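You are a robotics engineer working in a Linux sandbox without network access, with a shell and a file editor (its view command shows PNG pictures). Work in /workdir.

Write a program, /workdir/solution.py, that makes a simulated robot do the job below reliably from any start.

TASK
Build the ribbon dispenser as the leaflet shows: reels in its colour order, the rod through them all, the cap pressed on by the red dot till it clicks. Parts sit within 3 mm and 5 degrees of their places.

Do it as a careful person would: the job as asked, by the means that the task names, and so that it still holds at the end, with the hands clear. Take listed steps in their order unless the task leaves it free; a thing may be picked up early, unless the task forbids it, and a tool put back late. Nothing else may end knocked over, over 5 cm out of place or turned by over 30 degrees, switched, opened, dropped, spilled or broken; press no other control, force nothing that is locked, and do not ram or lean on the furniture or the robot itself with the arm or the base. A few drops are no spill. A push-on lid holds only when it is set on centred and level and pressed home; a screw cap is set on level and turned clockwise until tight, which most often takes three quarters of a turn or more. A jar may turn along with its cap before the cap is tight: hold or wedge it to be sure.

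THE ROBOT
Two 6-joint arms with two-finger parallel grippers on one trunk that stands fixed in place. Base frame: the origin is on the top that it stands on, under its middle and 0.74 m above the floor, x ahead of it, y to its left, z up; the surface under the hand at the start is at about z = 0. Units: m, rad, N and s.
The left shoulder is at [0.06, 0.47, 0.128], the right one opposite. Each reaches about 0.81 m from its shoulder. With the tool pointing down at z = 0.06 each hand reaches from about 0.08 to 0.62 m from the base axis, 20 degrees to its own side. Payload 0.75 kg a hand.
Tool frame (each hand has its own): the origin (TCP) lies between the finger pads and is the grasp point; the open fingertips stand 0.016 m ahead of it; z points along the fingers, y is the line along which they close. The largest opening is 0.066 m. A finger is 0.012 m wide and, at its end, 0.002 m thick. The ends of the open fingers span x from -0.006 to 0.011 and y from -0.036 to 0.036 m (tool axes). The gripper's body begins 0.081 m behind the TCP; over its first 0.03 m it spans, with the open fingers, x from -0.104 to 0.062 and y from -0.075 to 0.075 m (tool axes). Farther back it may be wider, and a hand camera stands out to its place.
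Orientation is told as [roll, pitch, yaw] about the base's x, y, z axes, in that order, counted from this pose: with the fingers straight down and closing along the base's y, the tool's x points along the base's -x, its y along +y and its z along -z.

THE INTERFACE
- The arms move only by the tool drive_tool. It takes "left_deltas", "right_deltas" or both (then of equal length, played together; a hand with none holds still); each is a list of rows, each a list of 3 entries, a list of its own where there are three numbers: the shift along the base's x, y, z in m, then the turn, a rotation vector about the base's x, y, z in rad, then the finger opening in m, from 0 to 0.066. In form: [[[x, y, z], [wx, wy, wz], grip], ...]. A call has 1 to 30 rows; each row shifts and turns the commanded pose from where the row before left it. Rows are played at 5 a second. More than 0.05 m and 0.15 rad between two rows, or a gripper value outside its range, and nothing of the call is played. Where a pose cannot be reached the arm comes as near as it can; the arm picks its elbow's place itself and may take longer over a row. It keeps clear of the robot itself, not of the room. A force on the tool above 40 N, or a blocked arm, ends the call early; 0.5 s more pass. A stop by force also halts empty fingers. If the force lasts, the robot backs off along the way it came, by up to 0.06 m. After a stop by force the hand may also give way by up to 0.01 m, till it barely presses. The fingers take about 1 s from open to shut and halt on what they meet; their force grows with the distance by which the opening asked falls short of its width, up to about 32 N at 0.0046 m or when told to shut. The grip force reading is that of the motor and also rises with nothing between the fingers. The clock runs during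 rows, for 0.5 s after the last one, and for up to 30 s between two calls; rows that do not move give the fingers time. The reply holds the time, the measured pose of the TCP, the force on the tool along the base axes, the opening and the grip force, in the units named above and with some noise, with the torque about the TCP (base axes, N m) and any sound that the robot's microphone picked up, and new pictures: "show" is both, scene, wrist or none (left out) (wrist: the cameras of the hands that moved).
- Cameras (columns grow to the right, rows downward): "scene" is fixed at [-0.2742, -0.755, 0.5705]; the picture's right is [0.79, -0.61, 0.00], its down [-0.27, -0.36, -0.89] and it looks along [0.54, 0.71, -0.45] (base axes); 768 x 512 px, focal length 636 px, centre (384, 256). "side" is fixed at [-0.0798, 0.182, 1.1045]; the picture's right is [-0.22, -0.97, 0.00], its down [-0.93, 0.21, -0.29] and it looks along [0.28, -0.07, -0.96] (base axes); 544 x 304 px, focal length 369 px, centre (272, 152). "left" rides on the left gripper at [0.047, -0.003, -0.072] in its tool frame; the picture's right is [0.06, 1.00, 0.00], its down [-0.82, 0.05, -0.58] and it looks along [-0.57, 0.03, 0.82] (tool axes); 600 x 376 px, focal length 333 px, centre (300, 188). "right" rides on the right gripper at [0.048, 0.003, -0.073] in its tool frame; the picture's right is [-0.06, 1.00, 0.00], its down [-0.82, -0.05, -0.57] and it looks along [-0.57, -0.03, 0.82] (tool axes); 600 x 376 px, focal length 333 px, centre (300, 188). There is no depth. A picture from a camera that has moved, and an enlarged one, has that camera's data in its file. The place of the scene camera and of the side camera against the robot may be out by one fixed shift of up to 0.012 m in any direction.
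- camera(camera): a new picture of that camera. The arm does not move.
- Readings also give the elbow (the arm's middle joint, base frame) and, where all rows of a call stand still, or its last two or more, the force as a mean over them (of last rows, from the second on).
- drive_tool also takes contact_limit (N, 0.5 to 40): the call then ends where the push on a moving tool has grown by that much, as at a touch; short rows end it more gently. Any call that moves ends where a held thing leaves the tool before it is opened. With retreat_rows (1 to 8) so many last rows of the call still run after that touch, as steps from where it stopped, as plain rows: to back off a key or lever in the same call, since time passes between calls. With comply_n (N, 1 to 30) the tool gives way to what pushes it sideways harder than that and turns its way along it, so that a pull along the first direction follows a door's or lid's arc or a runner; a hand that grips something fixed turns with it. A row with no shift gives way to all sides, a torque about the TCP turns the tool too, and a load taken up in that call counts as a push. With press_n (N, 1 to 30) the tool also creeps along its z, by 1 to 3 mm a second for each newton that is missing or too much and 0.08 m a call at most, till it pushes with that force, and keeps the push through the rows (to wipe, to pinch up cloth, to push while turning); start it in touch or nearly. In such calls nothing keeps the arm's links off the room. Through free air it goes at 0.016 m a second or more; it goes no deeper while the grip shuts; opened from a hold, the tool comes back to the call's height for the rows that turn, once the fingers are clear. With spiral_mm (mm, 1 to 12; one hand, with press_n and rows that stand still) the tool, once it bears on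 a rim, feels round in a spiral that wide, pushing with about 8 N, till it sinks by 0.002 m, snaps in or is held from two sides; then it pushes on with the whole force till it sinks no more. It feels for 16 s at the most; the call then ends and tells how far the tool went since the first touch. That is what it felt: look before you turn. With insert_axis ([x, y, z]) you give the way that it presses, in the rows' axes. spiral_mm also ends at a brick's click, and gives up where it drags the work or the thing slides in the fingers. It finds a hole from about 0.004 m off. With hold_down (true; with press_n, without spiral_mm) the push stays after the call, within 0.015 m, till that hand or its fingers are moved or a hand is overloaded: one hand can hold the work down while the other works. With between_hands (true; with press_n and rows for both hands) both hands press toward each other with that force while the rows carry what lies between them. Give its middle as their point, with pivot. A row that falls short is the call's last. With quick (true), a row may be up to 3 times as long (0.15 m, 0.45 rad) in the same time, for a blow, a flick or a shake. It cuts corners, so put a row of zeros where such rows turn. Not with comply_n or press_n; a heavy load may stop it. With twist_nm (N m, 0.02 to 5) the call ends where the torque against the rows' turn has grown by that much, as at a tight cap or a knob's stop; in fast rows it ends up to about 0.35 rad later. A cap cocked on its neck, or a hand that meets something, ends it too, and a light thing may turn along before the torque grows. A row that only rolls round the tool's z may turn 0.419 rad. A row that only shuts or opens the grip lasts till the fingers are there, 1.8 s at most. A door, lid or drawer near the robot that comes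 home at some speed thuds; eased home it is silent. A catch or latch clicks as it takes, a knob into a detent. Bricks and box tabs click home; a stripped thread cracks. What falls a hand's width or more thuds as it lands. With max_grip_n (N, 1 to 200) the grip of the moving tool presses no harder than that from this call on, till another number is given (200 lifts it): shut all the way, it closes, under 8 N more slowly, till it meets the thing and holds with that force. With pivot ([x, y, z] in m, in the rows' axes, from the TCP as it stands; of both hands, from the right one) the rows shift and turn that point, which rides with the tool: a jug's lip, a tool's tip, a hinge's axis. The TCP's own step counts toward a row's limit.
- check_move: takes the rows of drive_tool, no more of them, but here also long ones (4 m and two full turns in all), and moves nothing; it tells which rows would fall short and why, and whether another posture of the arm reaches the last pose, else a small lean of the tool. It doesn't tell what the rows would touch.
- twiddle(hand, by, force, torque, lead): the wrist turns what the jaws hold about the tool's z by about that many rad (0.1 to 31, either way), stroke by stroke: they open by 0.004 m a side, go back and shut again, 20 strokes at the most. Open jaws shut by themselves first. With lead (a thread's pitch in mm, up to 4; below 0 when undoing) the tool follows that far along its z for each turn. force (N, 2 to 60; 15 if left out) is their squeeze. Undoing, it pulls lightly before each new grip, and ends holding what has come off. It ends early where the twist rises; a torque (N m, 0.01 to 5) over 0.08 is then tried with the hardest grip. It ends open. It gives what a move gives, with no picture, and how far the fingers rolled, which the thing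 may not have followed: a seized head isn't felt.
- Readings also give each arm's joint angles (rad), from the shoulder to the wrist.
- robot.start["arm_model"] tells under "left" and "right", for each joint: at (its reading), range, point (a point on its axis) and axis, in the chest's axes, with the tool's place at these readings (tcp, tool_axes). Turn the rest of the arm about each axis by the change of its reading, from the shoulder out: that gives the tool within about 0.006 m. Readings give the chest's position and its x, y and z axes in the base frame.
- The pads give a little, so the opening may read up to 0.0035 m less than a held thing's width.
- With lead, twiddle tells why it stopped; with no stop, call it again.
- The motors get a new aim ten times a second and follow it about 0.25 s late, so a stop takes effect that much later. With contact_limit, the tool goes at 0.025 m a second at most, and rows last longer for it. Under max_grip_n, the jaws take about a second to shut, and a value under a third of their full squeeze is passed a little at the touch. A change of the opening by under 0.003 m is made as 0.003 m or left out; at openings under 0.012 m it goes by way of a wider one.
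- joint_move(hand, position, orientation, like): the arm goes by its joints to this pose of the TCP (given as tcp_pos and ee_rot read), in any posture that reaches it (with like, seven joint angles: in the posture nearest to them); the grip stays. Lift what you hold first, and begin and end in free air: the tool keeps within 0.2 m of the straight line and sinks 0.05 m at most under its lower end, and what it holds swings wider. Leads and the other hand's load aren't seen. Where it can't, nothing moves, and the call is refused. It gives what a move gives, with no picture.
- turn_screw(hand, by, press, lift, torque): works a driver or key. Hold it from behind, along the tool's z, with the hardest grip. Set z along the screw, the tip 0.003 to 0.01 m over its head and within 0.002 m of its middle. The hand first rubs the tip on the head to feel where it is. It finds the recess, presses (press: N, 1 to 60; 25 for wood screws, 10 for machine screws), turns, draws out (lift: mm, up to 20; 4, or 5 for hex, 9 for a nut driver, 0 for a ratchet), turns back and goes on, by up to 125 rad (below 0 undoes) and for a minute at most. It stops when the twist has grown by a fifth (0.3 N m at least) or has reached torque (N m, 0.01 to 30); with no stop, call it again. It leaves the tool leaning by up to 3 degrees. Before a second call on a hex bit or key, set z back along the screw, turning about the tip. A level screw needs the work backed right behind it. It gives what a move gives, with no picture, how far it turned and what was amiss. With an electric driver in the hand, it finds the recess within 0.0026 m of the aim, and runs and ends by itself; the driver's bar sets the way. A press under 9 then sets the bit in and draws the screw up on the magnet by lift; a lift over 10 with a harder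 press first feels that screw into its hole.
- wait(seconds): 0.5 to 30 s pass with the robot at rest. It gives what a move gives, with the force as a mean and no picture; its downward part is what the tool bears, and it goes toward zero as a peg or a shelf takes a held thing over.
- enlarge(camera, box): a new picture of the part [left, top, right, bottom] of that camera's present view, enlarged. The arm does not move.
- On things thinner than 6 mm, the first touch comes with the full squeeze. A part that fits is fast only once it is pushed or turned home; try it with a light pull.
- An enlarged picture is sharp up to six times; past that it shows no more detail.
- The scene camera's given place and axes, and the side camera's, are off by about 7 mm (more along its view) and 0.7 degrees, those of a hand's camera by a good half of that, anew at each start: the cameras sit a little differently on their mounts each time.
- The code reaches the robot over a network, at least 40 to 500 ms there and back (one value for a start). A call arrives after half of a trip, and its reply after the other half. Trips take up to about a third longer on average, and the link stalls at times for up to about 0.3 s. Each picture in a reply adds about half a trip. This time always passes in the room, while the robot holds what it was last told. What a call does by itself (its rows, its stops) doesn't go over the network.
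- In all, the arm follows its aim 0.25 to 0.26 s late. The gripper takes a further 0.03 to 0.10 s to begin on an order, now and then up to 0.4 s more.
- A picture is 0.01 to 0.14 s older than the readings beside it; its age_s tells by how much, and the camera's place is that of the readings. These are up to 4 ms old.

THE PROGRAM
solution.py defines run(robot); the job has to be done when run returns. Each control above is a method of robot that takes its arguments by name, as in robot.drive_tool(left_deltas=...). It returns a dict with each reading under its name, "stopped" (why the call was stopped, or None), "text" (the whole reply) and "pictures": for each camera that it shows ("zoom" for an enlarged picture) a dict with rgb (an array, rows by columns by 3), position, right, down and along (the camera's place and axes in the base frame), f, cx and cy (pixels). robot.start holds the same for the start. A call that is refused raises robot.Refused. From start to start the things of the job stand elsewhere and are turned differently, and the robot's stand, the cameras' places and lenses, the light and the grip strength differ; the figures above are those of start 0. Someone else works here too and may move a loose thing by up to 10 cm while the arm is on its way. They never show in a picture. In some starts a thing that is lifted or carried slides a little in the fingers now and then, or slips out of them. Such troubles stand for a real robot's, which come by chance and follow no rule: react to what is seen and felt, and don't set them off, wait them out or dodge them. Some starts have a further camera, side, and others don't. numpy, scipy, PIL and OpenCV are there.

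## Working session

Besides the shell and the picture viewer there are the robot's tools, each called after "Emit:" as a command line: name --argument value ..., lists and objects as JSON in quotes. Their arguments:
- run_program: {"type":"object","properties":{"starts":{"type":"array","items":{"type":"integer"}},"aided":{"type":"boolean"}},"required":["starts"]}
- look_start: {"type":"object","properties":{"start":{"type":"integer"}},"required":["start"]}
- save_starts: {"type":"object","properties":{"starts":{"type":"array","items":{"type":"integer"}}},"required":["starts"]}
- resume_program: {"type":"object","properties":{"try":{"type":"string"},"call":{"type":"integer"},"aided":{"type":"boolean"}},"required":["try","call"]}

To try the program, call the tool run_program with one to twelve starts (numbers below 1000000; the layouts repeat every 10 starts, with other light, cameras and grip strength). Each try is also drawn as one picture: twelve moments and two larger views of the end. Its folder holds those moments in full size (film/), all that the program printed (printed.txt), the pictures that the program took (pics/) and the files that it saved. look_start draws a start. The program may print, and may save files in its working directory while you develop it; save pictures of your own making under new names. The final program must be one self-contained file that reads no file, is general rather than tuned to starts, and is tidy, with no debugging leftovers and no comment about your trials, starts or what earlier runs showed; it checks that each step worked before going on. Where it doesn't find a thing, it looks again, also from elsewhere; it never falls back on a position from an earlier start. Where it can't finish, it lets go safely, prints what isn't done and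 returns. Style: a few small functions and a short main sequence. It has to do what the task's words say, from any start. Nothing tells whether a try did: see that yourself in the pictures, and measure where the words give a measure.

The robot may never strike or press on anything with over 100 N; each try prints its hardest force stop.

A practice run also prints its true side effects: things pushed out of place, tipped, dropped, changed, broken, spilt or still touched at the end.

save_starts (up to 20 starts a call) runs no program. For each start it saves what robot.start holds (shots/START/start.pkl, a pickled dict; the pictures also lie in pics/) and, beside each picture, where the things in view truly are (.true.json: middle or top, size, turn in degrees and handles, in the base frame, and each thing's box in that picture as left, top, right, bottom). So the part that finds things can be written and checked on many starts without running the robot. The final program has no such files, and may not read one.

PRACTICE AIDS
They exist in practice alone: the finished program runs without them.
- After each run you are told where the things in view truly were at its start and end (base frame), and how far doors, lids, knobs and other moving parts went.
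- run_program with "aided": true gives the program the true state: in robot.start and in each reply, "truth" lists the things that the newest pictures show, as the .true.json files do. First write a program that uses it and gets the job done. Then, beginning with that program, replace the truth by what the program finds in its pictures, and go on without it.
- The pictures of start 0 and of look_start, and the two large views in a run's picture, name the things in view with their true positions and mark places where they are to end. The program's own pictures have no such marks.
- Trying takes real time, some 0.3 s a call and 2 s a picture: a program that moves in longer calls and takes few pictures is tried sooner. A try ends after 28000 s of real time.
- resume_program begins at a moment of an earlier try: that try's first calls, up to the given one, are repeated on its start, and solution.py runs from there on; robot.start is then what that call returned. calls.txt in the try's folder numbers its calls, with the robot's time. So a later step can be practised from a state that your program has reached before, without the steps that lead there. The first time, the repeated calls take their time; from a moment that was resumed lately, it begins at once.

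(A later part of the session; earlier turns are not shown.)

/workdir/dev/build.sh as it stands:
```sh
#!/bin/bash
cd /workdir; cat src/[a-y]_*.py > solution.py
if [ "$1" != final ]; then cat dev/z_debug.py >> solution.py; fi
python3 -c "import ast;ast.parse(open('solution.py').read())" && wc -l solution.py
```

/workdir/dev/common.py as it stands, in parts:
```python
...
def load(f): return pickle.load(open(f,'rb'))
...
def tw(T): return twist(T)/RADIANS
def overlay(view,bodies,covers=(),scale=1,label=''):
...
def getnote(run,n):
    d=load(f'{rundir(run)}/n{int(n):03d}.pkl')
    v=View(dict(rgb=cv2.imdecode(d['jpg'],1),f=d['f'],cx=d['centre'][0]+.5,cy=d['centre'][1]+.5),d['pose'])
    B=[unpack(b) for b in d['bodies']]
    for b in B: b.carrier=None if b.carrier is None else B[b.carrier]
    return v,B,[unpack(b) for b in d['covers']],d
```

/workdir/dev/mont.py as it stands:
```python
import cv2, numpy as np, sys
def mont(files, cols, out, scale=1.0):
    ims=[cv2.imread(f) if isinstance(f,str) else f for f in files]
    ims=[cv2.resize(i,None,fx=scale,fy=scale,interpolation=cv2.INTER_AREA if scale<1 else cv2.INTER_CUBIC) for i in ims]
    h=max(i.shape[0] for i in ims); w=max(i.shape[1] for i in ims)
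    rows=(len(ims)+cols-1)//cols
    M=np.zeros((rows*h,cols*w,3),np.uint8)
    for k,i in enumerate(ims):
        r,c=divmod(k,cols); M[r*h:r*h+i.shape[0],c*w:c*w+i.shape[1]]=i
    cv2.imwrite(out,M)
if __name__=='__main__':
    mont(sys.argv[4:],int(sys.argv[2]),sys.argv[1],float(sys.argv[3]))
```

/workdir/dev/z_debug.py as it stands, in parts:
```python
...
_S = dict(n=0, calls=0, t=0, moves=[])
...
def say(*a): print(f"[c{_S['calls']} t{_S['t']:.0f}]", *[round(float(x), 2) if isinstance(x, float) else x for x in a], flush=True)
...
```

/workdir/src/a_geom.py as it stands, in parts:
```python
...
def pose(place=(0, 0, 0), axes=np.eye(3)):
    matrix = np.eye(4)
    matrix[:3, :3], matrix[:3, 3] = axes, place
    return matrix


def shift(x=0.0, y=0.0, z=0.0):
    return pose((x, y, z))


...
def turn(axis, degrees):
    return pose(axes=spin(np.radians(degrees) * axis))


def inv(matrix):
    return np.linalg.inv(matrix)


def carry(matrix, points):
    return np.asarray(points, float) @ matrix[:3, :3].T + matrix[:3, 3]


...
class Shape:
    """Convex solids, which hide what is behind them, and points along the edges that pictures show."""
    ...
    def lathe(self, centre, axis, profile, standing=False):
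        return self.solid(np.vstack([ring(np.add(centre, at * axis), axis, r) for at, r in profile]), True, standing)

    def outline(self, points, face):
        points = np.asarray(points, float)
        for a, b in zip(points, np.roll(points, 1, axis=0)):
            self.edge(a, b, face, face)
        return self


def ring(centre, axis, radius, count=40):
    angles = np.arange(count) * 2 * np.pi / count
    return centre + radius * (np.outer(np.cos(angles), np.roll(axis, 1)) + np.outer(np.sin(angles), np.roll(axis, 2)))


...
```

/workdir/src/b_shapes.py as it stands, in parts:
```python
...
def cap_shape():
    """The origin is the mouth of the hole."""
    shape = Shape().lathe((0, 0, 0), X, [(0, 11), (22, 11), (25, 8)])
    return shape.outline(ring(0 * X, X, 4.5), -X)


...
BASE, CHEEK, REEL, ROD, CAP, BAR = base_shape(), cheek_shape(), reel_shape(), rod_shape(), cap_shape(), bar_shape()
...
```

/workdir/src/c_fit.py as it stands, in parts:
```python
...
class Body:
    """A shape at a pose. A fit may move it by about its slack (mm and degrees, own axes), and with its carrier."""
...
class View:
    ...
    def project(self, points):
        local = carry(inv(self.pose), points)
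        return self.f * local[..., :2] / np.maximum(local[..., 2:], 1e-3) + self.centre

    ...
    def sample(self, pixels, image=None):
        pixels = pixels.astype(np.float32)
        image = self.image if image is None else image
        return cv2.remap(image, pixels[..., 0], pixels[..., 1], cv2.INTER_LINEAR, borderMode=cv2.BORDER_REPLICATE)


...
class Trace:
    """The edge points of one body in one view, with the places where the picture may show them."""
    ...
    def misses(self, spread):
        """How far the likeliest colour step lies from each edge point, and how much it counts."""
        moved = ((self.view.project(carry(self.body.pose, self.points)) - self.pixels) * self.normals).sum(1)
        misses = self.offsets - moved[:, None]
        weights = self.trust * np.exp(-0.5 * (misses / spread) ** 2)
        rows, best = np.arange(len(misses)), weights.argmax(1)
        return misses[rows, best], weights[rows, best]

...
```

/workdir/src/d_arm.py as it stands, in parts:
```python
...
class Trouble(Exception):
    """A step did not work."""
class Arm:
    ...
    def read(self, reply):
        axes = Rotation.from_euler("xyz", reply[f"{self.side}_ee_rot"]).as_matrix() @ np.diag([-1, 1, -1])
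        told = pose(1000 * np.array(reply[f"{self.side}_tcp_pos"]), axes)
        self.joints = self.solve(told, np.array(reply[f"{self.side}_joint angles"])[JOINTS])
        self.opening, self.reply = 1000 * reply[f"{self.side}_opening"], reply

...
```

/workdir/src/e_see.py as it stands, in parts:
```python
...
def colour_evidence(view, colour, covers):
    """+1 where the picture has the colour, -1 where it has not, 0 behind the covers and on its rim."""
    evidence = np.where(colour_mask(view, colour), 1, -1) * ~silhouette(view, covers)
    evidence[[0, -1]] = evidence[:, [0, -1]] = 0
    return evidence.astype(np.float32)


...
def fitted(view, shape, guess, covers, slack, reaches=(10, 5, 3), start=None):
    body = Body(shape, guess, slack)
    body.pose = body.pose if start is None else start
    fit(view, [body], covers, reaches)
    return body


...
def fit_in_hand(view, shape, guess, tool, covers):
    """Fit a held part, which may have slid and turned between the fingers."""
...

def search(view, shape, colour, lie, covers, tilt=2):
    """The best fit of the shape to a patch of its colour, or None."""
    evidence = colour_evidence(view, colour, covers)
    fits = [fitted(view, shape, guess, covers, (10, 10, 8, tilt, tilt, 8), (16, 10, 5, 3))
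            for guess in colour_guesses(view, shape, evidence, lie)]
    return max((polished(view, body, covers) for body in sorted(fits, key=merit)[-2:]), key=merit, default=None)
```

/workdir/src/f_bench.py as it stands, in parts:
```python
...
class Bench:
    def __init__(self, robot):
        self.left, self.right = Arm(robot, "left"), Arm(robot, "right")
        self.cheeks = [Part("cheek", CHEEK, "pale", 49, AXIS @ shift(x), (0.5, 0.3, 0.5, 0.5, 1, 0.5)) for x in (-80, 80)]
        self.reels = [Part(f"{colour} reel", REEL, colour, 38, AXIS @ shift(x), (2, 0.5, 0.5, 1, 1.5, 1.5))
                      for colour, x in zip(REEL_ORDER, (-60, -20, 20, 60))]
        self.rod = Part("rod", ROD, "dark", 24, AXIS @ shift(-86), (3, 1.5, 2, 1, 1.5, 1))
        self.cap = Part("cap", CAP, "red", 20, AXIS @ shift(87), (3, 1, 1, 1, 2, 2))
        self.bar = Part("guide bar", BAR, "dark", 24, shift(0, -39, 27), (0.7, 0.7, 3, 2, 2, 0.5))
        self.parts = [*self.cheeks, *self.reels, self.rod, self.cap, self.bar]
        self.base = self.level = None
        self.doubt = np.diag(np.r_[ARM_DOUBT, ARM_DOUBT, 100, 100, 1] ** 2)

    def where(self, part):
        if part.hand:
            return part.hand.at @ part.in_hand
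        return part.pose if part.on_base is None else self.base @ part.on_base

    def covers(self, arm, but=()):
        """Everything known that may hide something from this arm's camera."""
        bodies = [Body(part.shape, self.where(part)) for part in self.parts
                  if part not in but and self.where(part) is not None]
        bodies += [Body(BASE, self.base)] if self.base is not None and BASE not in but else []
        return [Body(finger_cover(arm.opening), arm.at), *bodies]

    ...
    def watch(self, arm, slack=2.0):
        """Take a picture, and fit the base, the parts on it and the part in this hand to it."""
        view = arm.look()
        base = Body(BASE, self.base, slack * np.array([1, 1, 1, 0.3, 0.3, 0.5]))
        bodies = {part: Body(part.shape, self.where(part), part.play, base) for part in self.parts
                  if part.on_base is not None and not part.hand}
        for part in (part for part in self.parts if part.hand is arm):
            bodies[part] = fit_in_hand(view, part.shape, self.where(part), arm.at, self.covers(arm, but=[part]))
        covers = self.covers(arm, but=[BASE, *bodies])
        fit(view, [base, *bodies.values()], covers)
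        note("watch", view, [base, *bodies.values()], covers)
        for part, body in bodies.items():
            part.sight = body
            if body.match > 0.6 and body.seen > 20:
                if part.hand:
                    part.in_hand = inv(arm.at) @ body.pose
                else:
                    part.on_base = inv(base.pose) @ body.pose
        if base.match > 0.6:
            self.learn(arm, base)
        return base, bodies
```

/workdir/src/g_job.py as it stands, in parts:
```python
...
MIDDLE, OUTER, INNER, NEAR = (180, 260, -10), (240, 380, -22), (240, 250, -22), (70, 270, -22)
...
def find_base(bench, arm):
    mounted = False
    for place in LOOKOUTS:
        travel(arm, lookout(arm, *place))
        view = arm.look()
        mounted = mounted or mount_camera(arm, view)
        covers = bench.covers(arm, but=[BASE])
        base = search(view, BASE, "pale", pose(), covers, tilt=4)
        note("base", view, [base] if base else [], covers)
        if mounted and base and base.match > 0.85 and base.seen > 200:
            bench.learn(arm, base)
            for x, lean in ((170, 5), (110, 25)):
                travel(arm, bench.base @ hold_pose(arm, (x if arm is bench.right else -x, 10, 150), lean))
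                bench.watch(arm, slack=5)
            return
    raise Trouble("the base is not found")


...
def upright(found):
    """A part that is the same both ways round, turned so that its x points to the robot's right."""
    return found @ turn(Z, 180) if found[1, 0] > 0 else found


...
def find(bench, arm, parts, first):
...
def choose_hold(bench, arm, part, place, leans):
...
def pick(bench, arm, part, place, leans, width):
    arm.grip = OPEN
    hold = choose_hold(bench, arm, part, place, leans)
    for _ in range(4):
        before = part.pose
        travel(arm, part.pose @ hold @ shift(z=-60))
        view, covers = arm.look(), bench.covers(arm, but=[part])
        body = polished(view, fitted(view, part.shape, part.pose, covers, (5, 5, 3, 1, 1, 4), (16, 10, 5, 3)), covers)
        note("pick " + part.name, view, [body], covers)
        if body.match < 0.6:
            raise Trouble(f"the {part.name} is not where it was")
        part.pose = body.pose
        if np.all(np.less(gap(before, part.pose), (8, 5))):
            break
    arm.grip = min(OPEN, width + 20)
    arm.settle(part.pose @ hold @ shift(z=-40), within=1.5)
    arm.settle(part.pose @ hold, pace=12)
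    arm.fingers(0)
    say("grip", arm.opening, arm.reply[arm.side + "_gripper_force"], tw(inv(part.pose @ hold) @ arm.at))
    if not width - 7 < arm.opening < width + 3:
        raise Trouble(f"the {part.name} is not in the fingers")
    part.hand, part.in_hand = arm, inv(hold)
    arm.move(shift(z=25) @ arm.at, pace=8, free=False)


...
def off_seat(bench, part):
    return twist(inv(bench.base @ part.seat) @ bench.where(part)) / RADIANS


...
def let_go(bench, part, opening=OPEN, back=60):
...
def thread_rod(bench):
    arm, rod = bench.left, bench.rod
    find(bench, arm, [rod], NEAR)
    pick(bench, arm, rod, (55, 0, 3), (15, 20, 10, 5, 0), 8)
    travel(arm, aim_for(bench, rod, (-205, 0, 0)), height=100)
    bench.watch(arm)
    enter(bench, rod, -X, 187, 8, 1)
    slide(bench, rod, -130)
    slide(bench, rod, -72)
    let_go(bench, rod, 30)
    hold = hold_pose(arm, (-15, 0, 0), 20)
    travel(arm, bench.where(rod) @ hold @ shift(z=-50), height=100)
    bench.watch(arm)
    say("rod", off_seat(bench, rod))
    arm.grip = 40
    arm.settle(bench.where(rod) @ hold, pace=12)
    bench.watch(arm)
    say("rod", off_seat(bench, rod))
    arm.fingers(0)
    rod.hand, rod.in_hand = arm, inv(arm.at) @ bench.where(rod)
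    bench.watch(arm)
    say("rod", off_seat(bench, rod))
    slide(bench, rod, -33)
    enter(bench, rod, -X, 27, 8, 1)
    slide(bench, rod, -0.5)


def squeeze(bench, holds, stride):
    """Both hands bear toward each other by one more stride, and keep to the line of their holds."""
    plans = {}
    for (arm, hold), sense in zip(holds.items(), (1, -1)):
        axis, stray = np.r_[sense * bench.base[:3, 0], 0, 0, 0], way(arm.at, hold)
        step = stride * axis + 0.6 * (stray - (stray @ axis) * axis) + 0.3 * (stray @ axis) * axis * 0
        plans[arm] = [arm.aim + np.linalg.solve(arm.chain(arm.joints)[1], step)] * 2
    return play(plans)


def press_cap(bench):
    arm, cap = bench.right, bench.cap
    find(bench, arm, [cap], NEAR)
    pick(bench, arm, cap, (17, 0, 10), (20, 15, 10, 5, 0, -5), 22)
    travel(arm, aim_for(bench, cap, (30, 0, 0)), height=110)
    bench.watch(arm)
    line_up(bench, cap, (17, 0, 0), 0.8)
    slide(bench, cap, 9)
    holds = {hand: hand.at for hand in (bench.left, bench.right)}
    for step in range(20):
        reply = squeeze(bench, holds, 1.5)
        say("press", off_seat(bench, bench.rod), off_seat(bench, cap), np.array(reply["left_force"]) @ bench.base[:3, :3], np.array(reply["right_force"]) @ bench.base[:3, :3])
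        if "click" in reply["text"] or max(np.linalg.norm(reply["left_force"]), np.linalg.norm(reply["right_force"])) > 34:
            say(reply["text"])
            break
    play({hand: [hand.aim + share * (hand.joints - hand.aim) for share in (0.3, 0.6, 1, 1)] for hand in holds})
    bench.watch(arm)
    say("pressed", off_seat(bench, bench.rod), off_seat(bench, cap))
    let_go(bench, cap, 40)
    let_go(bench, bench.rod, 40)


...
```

View /workdir/dev/m1.png

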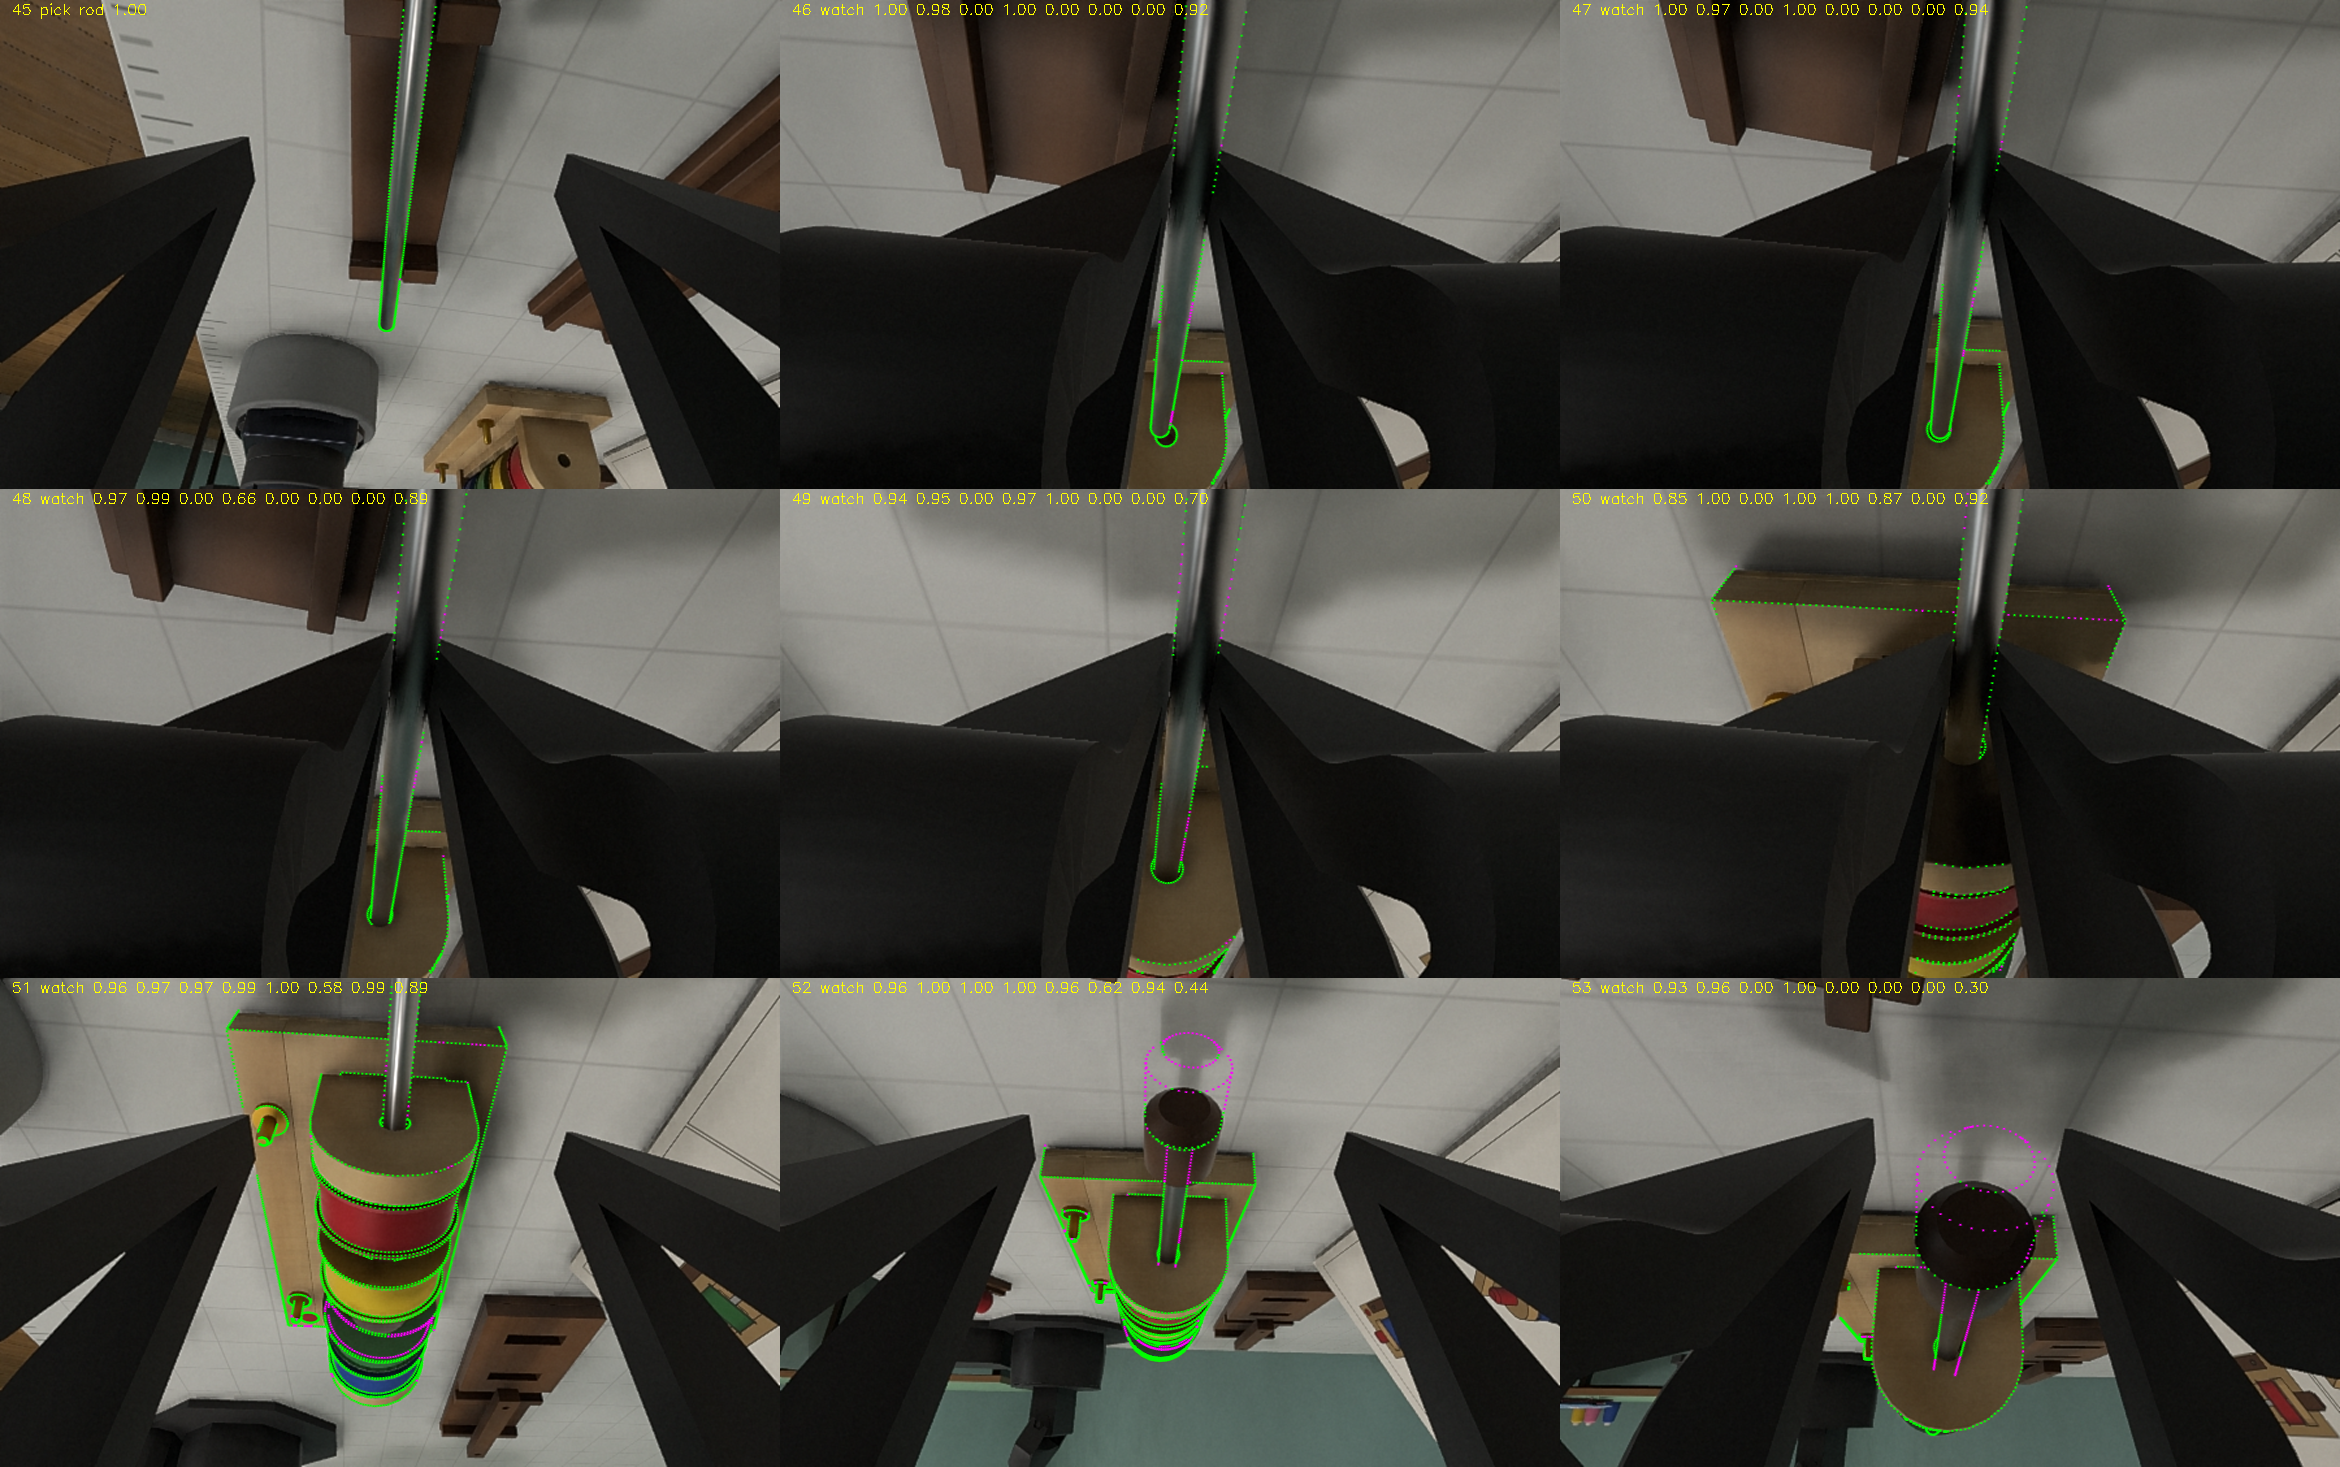

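```bash
cd /workdir; ls runs/013_start1/film runs/013_start1/pics | head -60; ls shots | head -30; python3 - <<'E'
import json,glob
for s in range(10):
    f=sorted(glob.glob(f'/workdir/shots/{s}/pics/*scene*.true.json'))
    if not f: continue
    d=json.load(open(f[0]))
    if s==0: print(json.dumps(d)[:3000])
    T=d if isinstance(d,list) else d.get('things',d)
    print(s,[(t['name'],t.get('turn')) for t in T if any(k in t['name'] for k in('cap','base','rod'))])
E
```

```text
runs/013_start1/film:
00_0s.png
01_28s.png
02_52s.png
03_76s.png
04_101s.png
05_131s.png
06_166s.png
07_210s.png
08_263s.png
09_327s.png
10_402s.png
11_480s.png

runs/013_start1/pics:
000_left.json
000_left.png
000_right.json
000_right.png
000_scene.json
000_scene.png
000_side.json
000_side.png
009_left.json
009_left.png
013_left.json
013_left.png
017_left.json
017_left.png
025_right.json
025_right.png
029_right.json
029_right.png
035_right.json
035_right.png
039_right.json
039_right.png
044_right.json
044_right.png
055_right.json
055_right.png
057_right.json
057_right.png
068_right.json
068_right.png
071_right.json
071_right.png
078_right.json
078_right.png
083_right.json
083_right.png
091_right.json
091_right.png
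094_right.json
094_right.png
098_right.json
098_right.png
101_right.json
101_right.png
106_right.json
0
1
10
11
12
13
14
15
16
17
18
19
2
3
4
5
6
7
8
9
{"time_s": 0.0, "things": [{"name": "dispenser base", "centre": [0.202, 0.037, 0.018], "size": [0.2, 0.1, 0.035], "yaw": -94.0, "tilt": 0, "foot_top_z": [0.0, 0.035], "box": [265, 267, 367, 342]}, {"name": "dispenser cheek", "centre": [0.211, -0.124, 0.043], "size": [0.012, 0.056, 0.069], "yaw": -104.0, "tilt": 0, "foot_top_z": [0.008, 0.077], "box": [360, 303, 397, 344]}, {"name": "dispenser cheek", "centre": [0.196, -0.182, 0.043], "size": [0.012, 0.056, 0.069], "yaw": -104.0, "tilt": 0, "foot_top_z": [0.008, 0.077], "box": [375, 324, 414, 367]}, {"name": "red satin reel", "centre": [0.249, 0.284, 0.038], "size": [0.024, 0.056, 0.056], "yaw": -61.0, "tilt": 0, "foot_top_z": [0.01, 0.066], "box": [257, 216, 283, 246]}, {"name": "yellow satin reel", "centre": [0.19, 0.389, 0.038], "size": [0.024, 0.056, 0.056], "yaw": -61.0, "tilt": 0, "foot_top_z": [0.01, 0.066], "box": [207, 207, 234, 235]}, {"name": "green satin reel", "centre": [0.278, 0.232, 0.038], "size": [0.024, 0.056, 0.056], "yaw": -61.0, "tilt": 0, "foot_top_z": [0.01, 0.066], "box": [284, 221, 309, 251]}, {"name": "blue satin reel", "centre": [0.219, 0.336, 0.038], "size": [0.024, 0.056, 0.056], "yaw": -61.0, "tilt": 0, "foot_top_z": [0.01, 0.066], "box": [232, 211, 258, 241]}, {"name": "guide bar", "centre": [0.171, -0.279, 0.024], "size": [0.156, 0.018, 0.012], "yaw": -104.0, "tilt": 0, "foot_top_z": [0.018, 0.03], "box": [395, 361, 441, 415]}, {"name": "reel rod", "centre": [0.029, 0.167, 0.024], "size": [0.022, 0.022, 0.213], "yaw": 10.0, "tilt": 90, "foot_top_z": [0.011, 0.037], "box": [150, 268, 189, 298]}, {"name": "red rod cap", "centre": [-0.001, -0.175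, 0.02], "size": [0.022, 0.022, 0.025], "yaw": 123.0, "tilt": 90, "foot_top_z": [0.009, 0.031], "box": [256, 401, 281, 422]}, {"name": "orange overlock cone", "centre": [0.53, 0.505, 0.051], "size": [0.066, 0.066, 0.101], "yaw": -90.0, "tilt": 0, "foot_top_z": [0.0, 0.101], "box": [316, 143, 342, 192]}, {"name": "teal overlock cone", "centre": [0.55, 0.58, 0.051], "size": [0.066, 0.066, 0.101], "yaw": -90.0, "tilt": 0, "foot_top_z": [0.0, 0.101], "box": [307, 135, 328, 182]}, {"name": "reel cradle", "centre": [0.234, 0.31, 0.008], "size": [0.25, 0.064, 0.016], "yaw": -61.0, "tilt": 0, "foot_top_z": [0.0, 0.016], "box": [199, 228, 321, 264]}, {"name": "parts board", "centre": [0.188, -0.216, 0.009], "size": [0.25, 0.08, 0.018], "yaw": -104.0, "tilt": 0, "foot_top_z": [0.0, 0.018], "box": [347, 332, 450, 452]}]}
0 [('dispenser base', None), ('reel rod', None), ('red rod cap', None)]
1 [('dispenser base', None), ('reel rod', None), ('red rod cap', None), ('rod rest', None), ('cap rest', None)]
2 [('dispenser base', None), ('reel rod', None), ('red rod cap', None), ('rod rest', None)]
3 [('dispenser base', None), ('reel rod', None), ('red rod cap', None), ('cap rest', None)]
4 [('dispenser base', None), ('reel rod', None), ('red rod cap', None), ('cap rest', None)]
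5 [('dispenser base', None), ('reel rod', None), ('red rod cap', None), ('rod rest', None)]
6 [('dispenser base', None), ('reel rod', None), ('red rod cap', None)]
7 [('dispenser base', None), ('reel rod', None), ('red rod cap', None), ('rod rest', None)]
8 [('dispenser base', None), ('reel rod', None), ('red rod cap', None)]
9 [('dispenser base', None), ('reel rod', None), ('red rod cap', None), ('rod rest', None)]
```

View /workdir/runs/013_start1/film.png

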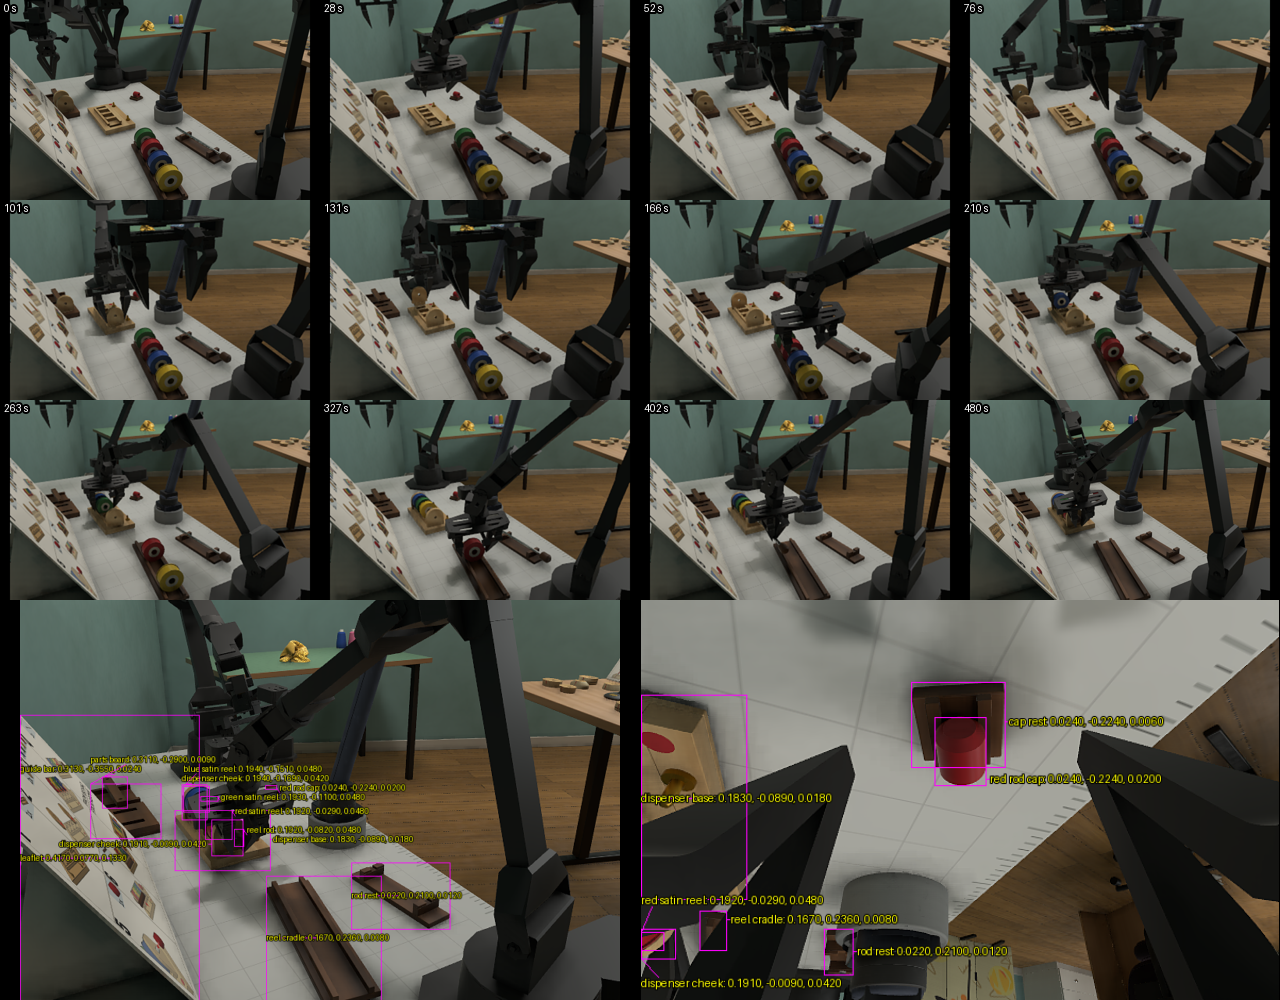

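```bash
cd /workdir/dev; cat > t_lay.py <<'E'
from common import *
import json
for s in range(10):
    T={}
    for f in glob.glob(f'/workdir/shots/{s}/pics/*.true.json')+glob.glob(f'/workdir/shots/{s+10}/pics/*.true.json'):
        for t in json.load(open(f))['things']: T.setdefault(t['name'],t)
    b=T['dispenser base']; B=shift(*(np.array(b['centre'][:2])*1e3))@turn(Z,b['yaw'])
    r=T['reel rod']; c=T['red rod cap']; rr=T.get('rod rest',{}); cr=T.get('cap rest',{})
    sh=np.array([60,470]); shr=np.array([60,-470])
    ry=rr.get('yaw'); 
    R=shift(*(np.array(r['centre'][:2])*1e3))@turn(Z,r['yaw']-90)
    knob=carry(R,[-93,0,0])[:2]; start=carry(B,[-290,10,0])[:2]
    print(s,'base',b['centre'][:2],b['yaw'],'rod',r['centre'][:2],r['yaw'],ry,'knob',knob.round(),round(np.linalg.norm(knob-sh)),'start',start.round(),round(np.linalg.norm(start-sh)),'cap',c['centre'][:2],c['yaw'],cr.get('yaw'), 'blue',round(np.linalg.norm(carry(B,[60,10,0])[:2]-sh)),'farcheek',round(np.linalg.norm(carry(B,[-80,10,0])[:2]-shr)), r.get('handles'))
E
python3 t_lay.py; cat t_rod.py | head -40
```

```text
0 base [0.202, 0.037] -94.0 rod [0.029, 0.167] 10.0 -80.0 knob [ 13. 259.] 217 start [232. 326.] 225 cap [-0.001, -0.175] 123.0 None blue 515 farcheek 607 None
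1 base [0.183, -0.087] -89.0 rod [0.022, 0.214] 8.0 -82.0 knob [  9. 306.] 172 start [188. 203.] 296 cap [0.024, -0.224] 115.0 -65.0 blue 631 farcheek 481 None
2 base [0.149, -0.046] -107.0 rod [0.11, 0.257] -25.0 -115.0 knob [149. 341.] 157 start [243. 228.] 303 cap [-0.008, -0.265] 120.0 None blue 582 farcheek 512 None
3 base [0.176, -0.06] -63.0 rod [0.003, 0.222] -32.0 None knob [ 52. 301.] 169 start [ 53. 203.] 267 cap [0.1, -0.238] 82.0 -98.0 blue 599 farcheek 494 None
4 base [0.173, -0.049] -73.0 rod [0.028, 0.206] 24.0 -66.0 knob [-10. 291.] 192 start [ 98. 231.] 242 cap [0.075, -0.286] 73.0 -107.0 blue 590 farcheek 510 None
5 base [0.202, -0.045] -58.0 rod [0.024, 0.224] -23.0 -113.0 knob [ 60. 310.] 160 start [ 57. 206.] 264 cap [0.015, -0.286] 94.0 None blue 589 farcheek 510 None
6 base [0.181, 0.062] -87.0 rod [0.01, 0.242] 7.0 -83.0 knob [ -1. 334.] 149 start [176. 352.] 165 cap [0.098, -0.172] 127.0 None blue 486 farcheek 625 None
7 base [0.204, -0.039] -83.0 rod [0.085, 0.223] -1.0 -91.0 knob [ 87. 316.] 156 start [179. 250.] 250 cap [0.144, -0.329] 101.0 None blue 590 farcheek 532 None
8 base [0.143, 0.023] -75.0 rod [0.008, 0.249] -28.0 None knob [ 52. 331.] 139 start [ 78. 306.] 165 cap [0.035, -0.22] 71.0 None blue 514 farcheek 577 None
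9 base [0.206, 0.063] -101.0 rod [0.058, 0.201] 23.0 -67.0 knob [ 22. 287.] 187 start [271. 346.] 245 cap [0.062, -0.232] 58.0 None blue 490 farcheek 633 None
from common import *
import time
ims=[]
for n in range(61,67):
    v,B,C,d=getnote('008_start4',n)
    t=time.time(); ev=colour_evidence(v,'dark',C)
    G=colour_guesses(v,ROD_REST,ev,pose())
    b=search(v,ROD_REST,'dark',pose(),C); print(time.time()-t,b.match,b.seen)
    ims.append(overlay(v,[b],C,1,f'{n} {b.match:.2f}'))
mont(ims,3,'/workdir/dev/m1.png',1)
```

```bash
cd /workdir/dev; cat > t_shaft.py <<'E'
from common import *
v0,B0,C0,d=getnote('013_start1',46)
g=inv(v0.pose)@B0[-1].guess
ims=[]
for n in (46,47,48,49):
    v,B,C,d=getnote('013_start1',n)
    P=v.pose@g
    # unwrap shaft: rows = x along rod, cols = y across in mm
    xs=np.arange(10,195,0.25); ys=np.arange(-8,8.01,0.04)
    pts=np.stack(np.broadcast_arrays(xs[:,None],ys[None],0*ys[None]),-1)
    px=v.project(carry(P,pts))
    im=v.sample(px,np.ascontiguousarray(v.rgb[...,::-1])); im=np.clip(im*1.8,0,255).astype(np.uint8)
    for y in(-4,4): im[::8,int((y+8)/0.04)]=(0,255,0)
    im[int((187-10)/.25),::4]=(0,0,255)
    ims.append(im)
mont(ims,4,'/workdir/dev/m1.png',1)
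E
python3 t_shaft.py
```

```text
(no output)
```

View /workdir/dev/m1.png

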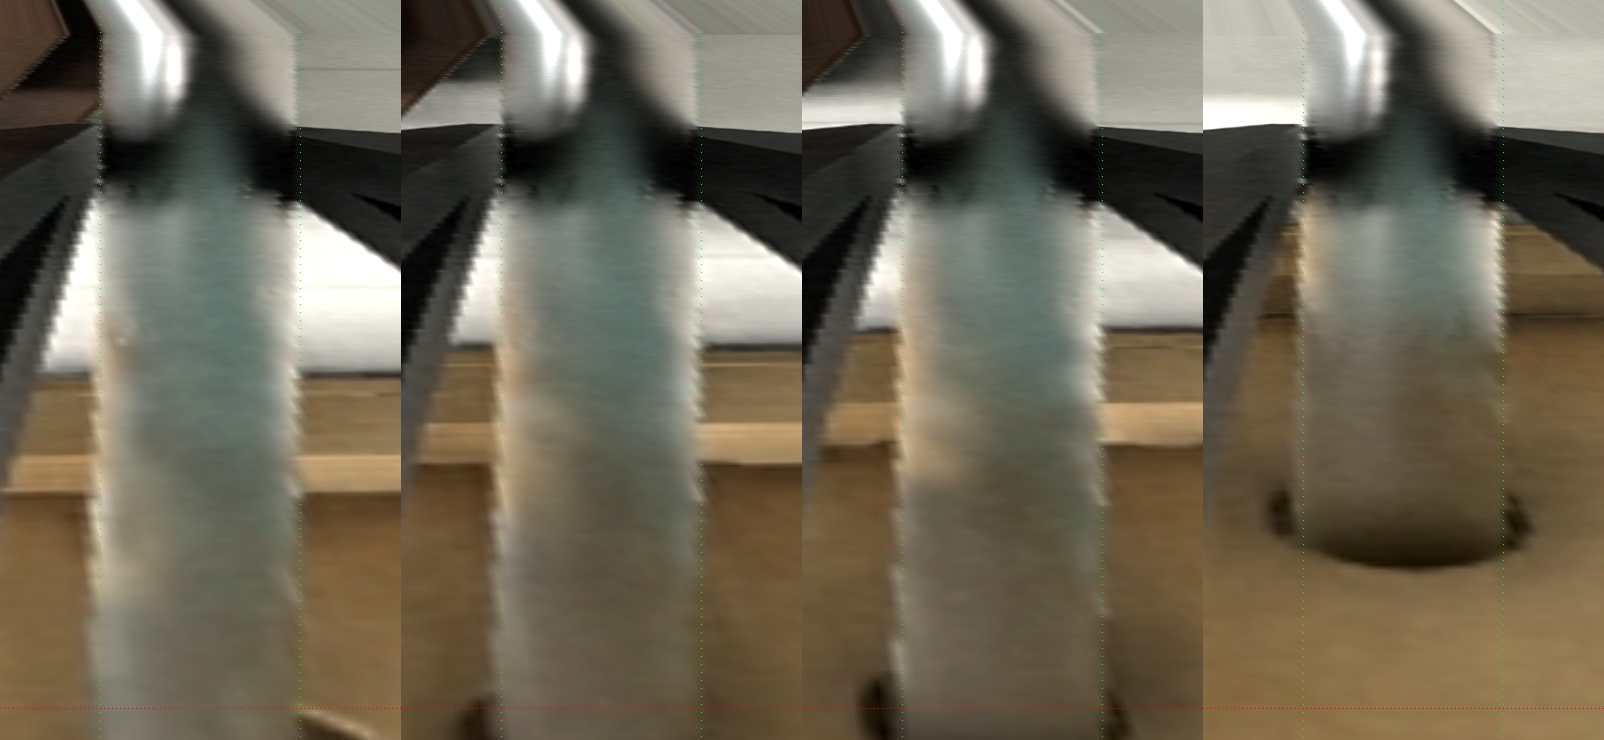

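```bash
cd /workdir; python3 - <<'E'
import re
def sub(f,a,b,n=1):
    s=open(f).read(); assert a in s,(f,a); open(f,'w').write(s.replace(a,b,n))
sub('src/b_shapes.py','''    """The origin is the mouth of the hole."""
    shape = Shape().lathe((0, 0, 0), X, [(0, 11), (22, 11), (25, 8)])
    return shape.outline(ring(0 * X, X, 4.5), -X)''','''    return Shape().lathe((0, 0, 0), X, [(-12.5, 11), (8.5, 11), (12.5, 7)]).outline(ring(-12.5 * X, X, 4.5), -X)''')
E
cd dev; cat > t_cap.py <<'E'
from common import *
ims=[]
v,B,C,d=getnote('013_start1',60)
ev=colour_evidence(v,'red',C)
b=search(v,CAP,'red',shift(z=20),C); print(b.match,b.seen,tw(b.pose))
best=[]
for L in (24,25,26):
  for ch in (3,4,5,6):
    for r in (6,7,8):
      S=Shape().lathe((0,0,0),X,[(-L/2,11),(L/2-ch,11),(L/2,r)])
      f=fitted(v,S,upright(b.pose),C,(5,5,5,1,1,4))
      t=Trace(v,f,[f,*C],3); m,w=t.misses(1.0)
      best.append(((t.share*w).sum()/t.share.sum(),f.match,L,ch,r,f))
best.sort(key=lambda x:-x[0])
for x in best[:8]: print(x[:5],tw(x[5].pose))
im=overlay(v,[best[0][5]],C,5); raw=overlay(v,[],C,5)
mont([np.clip(i[300:1000,1150:1850]*1.6,0,255).astype(np.uint8) for i in (im,raw)],2,'/workdir/dev/m1.png',1)
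E
python3 t_cap.py
```

```text
0.9271717108739491 77.11458671991409 [  16.89 -223.84   20.97   -0.07    0.21  -64.57]
(np.float64(0.7886375430766025), np.float64(0.9708747193312064), 24, 3, 6) [  16.82 -223.73   21.24   -0.23   -0.03  -64.61]
(np.float64(0.7710408884119843), np.float64(0.9694513274889189), 25, 3, 6) [  16.2  -222.34   19.91   -0.85   -0.84  -64.63]
(np.float64(0.7303848454563034), np.float64(0.9267316441559625), 25, 4, 7) [  16.89 -223.85   20.97   -0.1     0.23  -64.62]
(np.float64(0.7256752304874712), np.float64(0.9713224544468203), 26, 3, 6) [  15.6  -221.06   18.73   -1.34   -1.5   -64.63]
(np.float64(0.7170336643798526), np.float64(0.9224056010984851), 24, 4, 7) [  17.51 -225.25   22.34    0.53    1.02  -64.45]
(np.float64(0.708033940808528), np.float64(0.9274547617925597), 26, 4, 7) [  16.31 -222.58   19.74   -0.73   -0.64  -64.62]
(np.float64(0.6880327386046275), np.float64(0.8553469759483259), 26, 5, 6) [  17.11 -224.31   20.99   -0.14    0.15  -64.58]
(np.float64(0.6836001847960176), np.float64(0.9204522413514221), 25, 5, 7) [  17.08 -224.22   21.18    0.25    0.76  -64.41]
```

View /workdir/dev/m1.png

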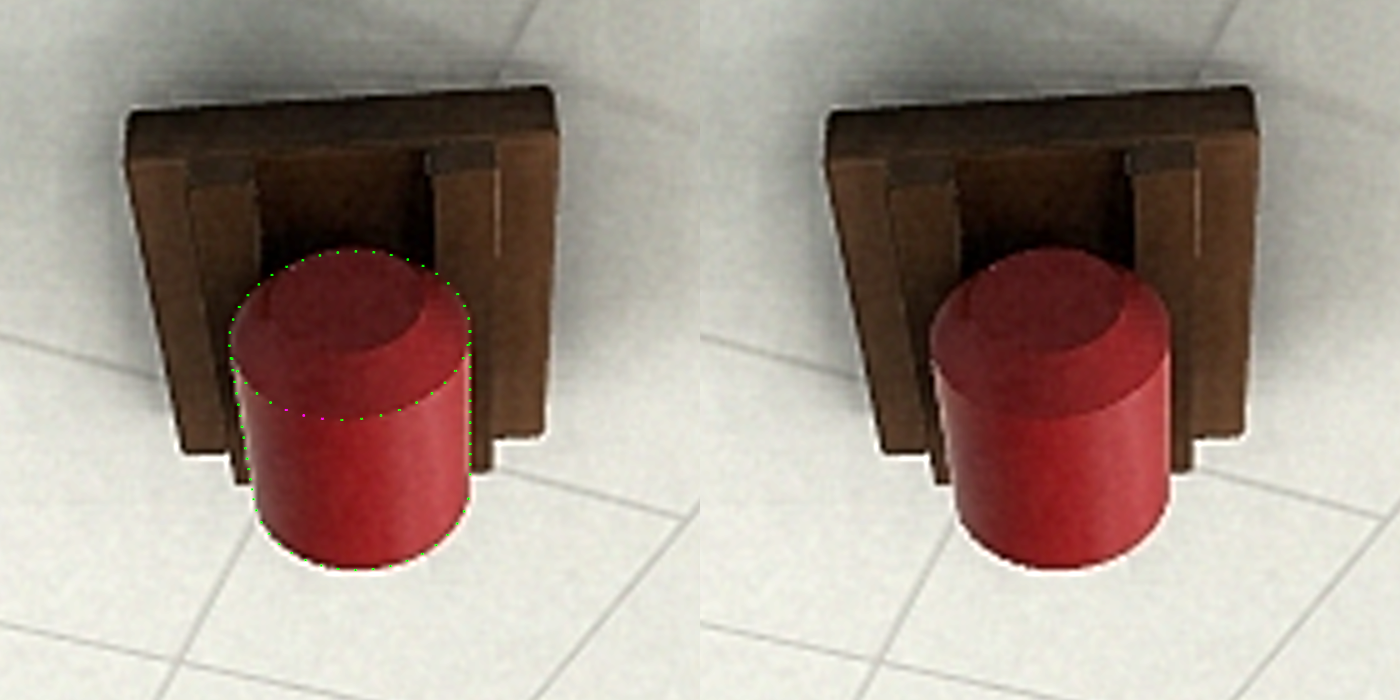

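```bash
cd /workdir/dev; sed -i 's/for L in (24,25,26)/for L in (25,)/; s/for ch in (3,4,5,6)/for ch in (3,3.5,4)/; s/for r in (6,7,8)/for r in (7,7.3,7.6,8)/' t_cap.py; python3 t_cap.py
```

```text
0.9271717108739491 77.11458671991409 [  16.89 -223.84   20.97   -0.07    0.21  -64.57]
(np.float64(0.7303848454563034), np.float64(0.9267316441559625), 25, 4, 7) [  16.89 -223.85   20.97   -0.1     0.23  -64.62]
(np.float64(0.7110229006677786), np.float64(0.9200879000830549), 25, 4, 7.3) [  16.72 -223.44   20.62    0.08    0.52  -64.46]
(np.float64(0.7045127063218533), np.float64(0.9230366306845709), 25, 3.5, 7) [  16.76 -223.57   20.81   -0.3    -0.09  -64.62]
(np.float64(0.6922735737644299), np.float64(0.910171423545461), 25, 3.5, 7.3) [  16.61 -223.22   20.52   -0.3    -0.04  -64.49]
(np.float64(0.6806443567438959), np.float64(0.9016455294384377), 25, 4, 7.6) [  16.61 -223.16   20.4     0.06    0.55  -64.24]
(np.float64(0.6680711955064956), np.float64(0.8549026750699757), 25, 3.5, 7.6) [  16.46 -222.86   20.26   -0.43   -0.2   -64.49]
(np.float64(0.6574988060701998), np.float64(0.8758608621189425), 25, 3, 7.3) [  16.43 -222.86   20.31   -0.68   -0.63  -64.62]
(np.float64(0.6563627132741354), np.float64(0.9125989339931042), 25, 3, 7) [  16.5  -222.99   20.4    -0.51   -0.36  -64.54]
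```

```bash
cd /workdir; python3 - <<'E'
def sub(f,a,b,n=1):
    s=open(f).read(); assert a in s,(f,a); open(f,'w').write(s.replace(a,b,n))
sub('src/e_see.py','''def search(view, shape, colour, lie, covers, tilt=2):''','''def search(view, shape, colour, lie, covers, slack=(10, 10, 1, 1, 1, 8)):''')
sub('src/e_see.py','''covers, (10, 10, 8, tilt, tilt, 8), (16''','''covers, slack, (16''')
sub('src/g_job.py','''pose(), covers, tilt=4)''','''pose(), covers, (10, 10, 8, 4, 4, 8))''')
sub('src/f_bench.py','AXIS @ shift(87)','AXIS @ shift(99)')
sub('src/g_job.py','(17, 0, 10), (20','(4, 0, 10), (20')
sub('src/f_bench.py','''            bodies[part] = fit_in_hand(view, part.shape, self.where(part), arm.at, self.covers(arm, but=[part]))
''','''            if part is self.rod and part.in_hand[0, 3] > 0:
                bodies[part] = Body(part.shape, self.where(part), (0.3, 0.5, 0.1, 1, 0.1, 0.5))
            else:
                bodies[part] = fit_in_hand(view, part.shape, self.where(part), arm.at, self.covers(arm, but=[part]))
''')
sub('src/g_job.py','''        if body.match < 0.6:
            raise Trouble(f"the {part.name} is not where it was")
        part.pose = body.pose
''','''        if body.match < 0.6:
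            part.pose = None
            find(bench, arm, [part], OUTER)
            hold = choose_hold(bench, arm, part, place, leans)
            continue
        part.pose = body.pose
''')
sub('src/g_job.py','''    let_go(bench, rod, 30)
''','''    let_go(bench, rod, 30)
    rod.on_base = rod.seat @ shift(off_seat(bench, rod)[0])
''')
sub('src/g_job.py',' + 0.3 * (stray @ axis) * axis * 0','')
E
cat >> dev/z_debug.py <<'E'
_watch = Bench.watch
def _watched(self, arm, *a, **k):
    r = _watch(self, arm, *a, **k)
    for p in self.parts:
        if p.hand and _S.get('truth'):
            w = self.where(p) @ shift(80.5 if p is self.rod else 0, 0, -6.5 if p.shape is CHEEK else 0)
            T = _S['truth']; T = T['things'] if isinstance(T, dict) else T
            t = min(T, key=lambda t: np.linalg.norm(1e3 * np.array(t['centre']) - w[:3, 3]))
            say('   truth', t['name'], 'est-true', w[:3, 3] - 1e3 * np.array(t['centre']), 'yaw', t['yaw'], 'tilt', t['tilt'], 'est pitch', np.degrees(np.arcsin(w[2, 0])))
    return r
Bench.watch = _watched
E
dev/build.sh
```

```text
1026 solution.py
```

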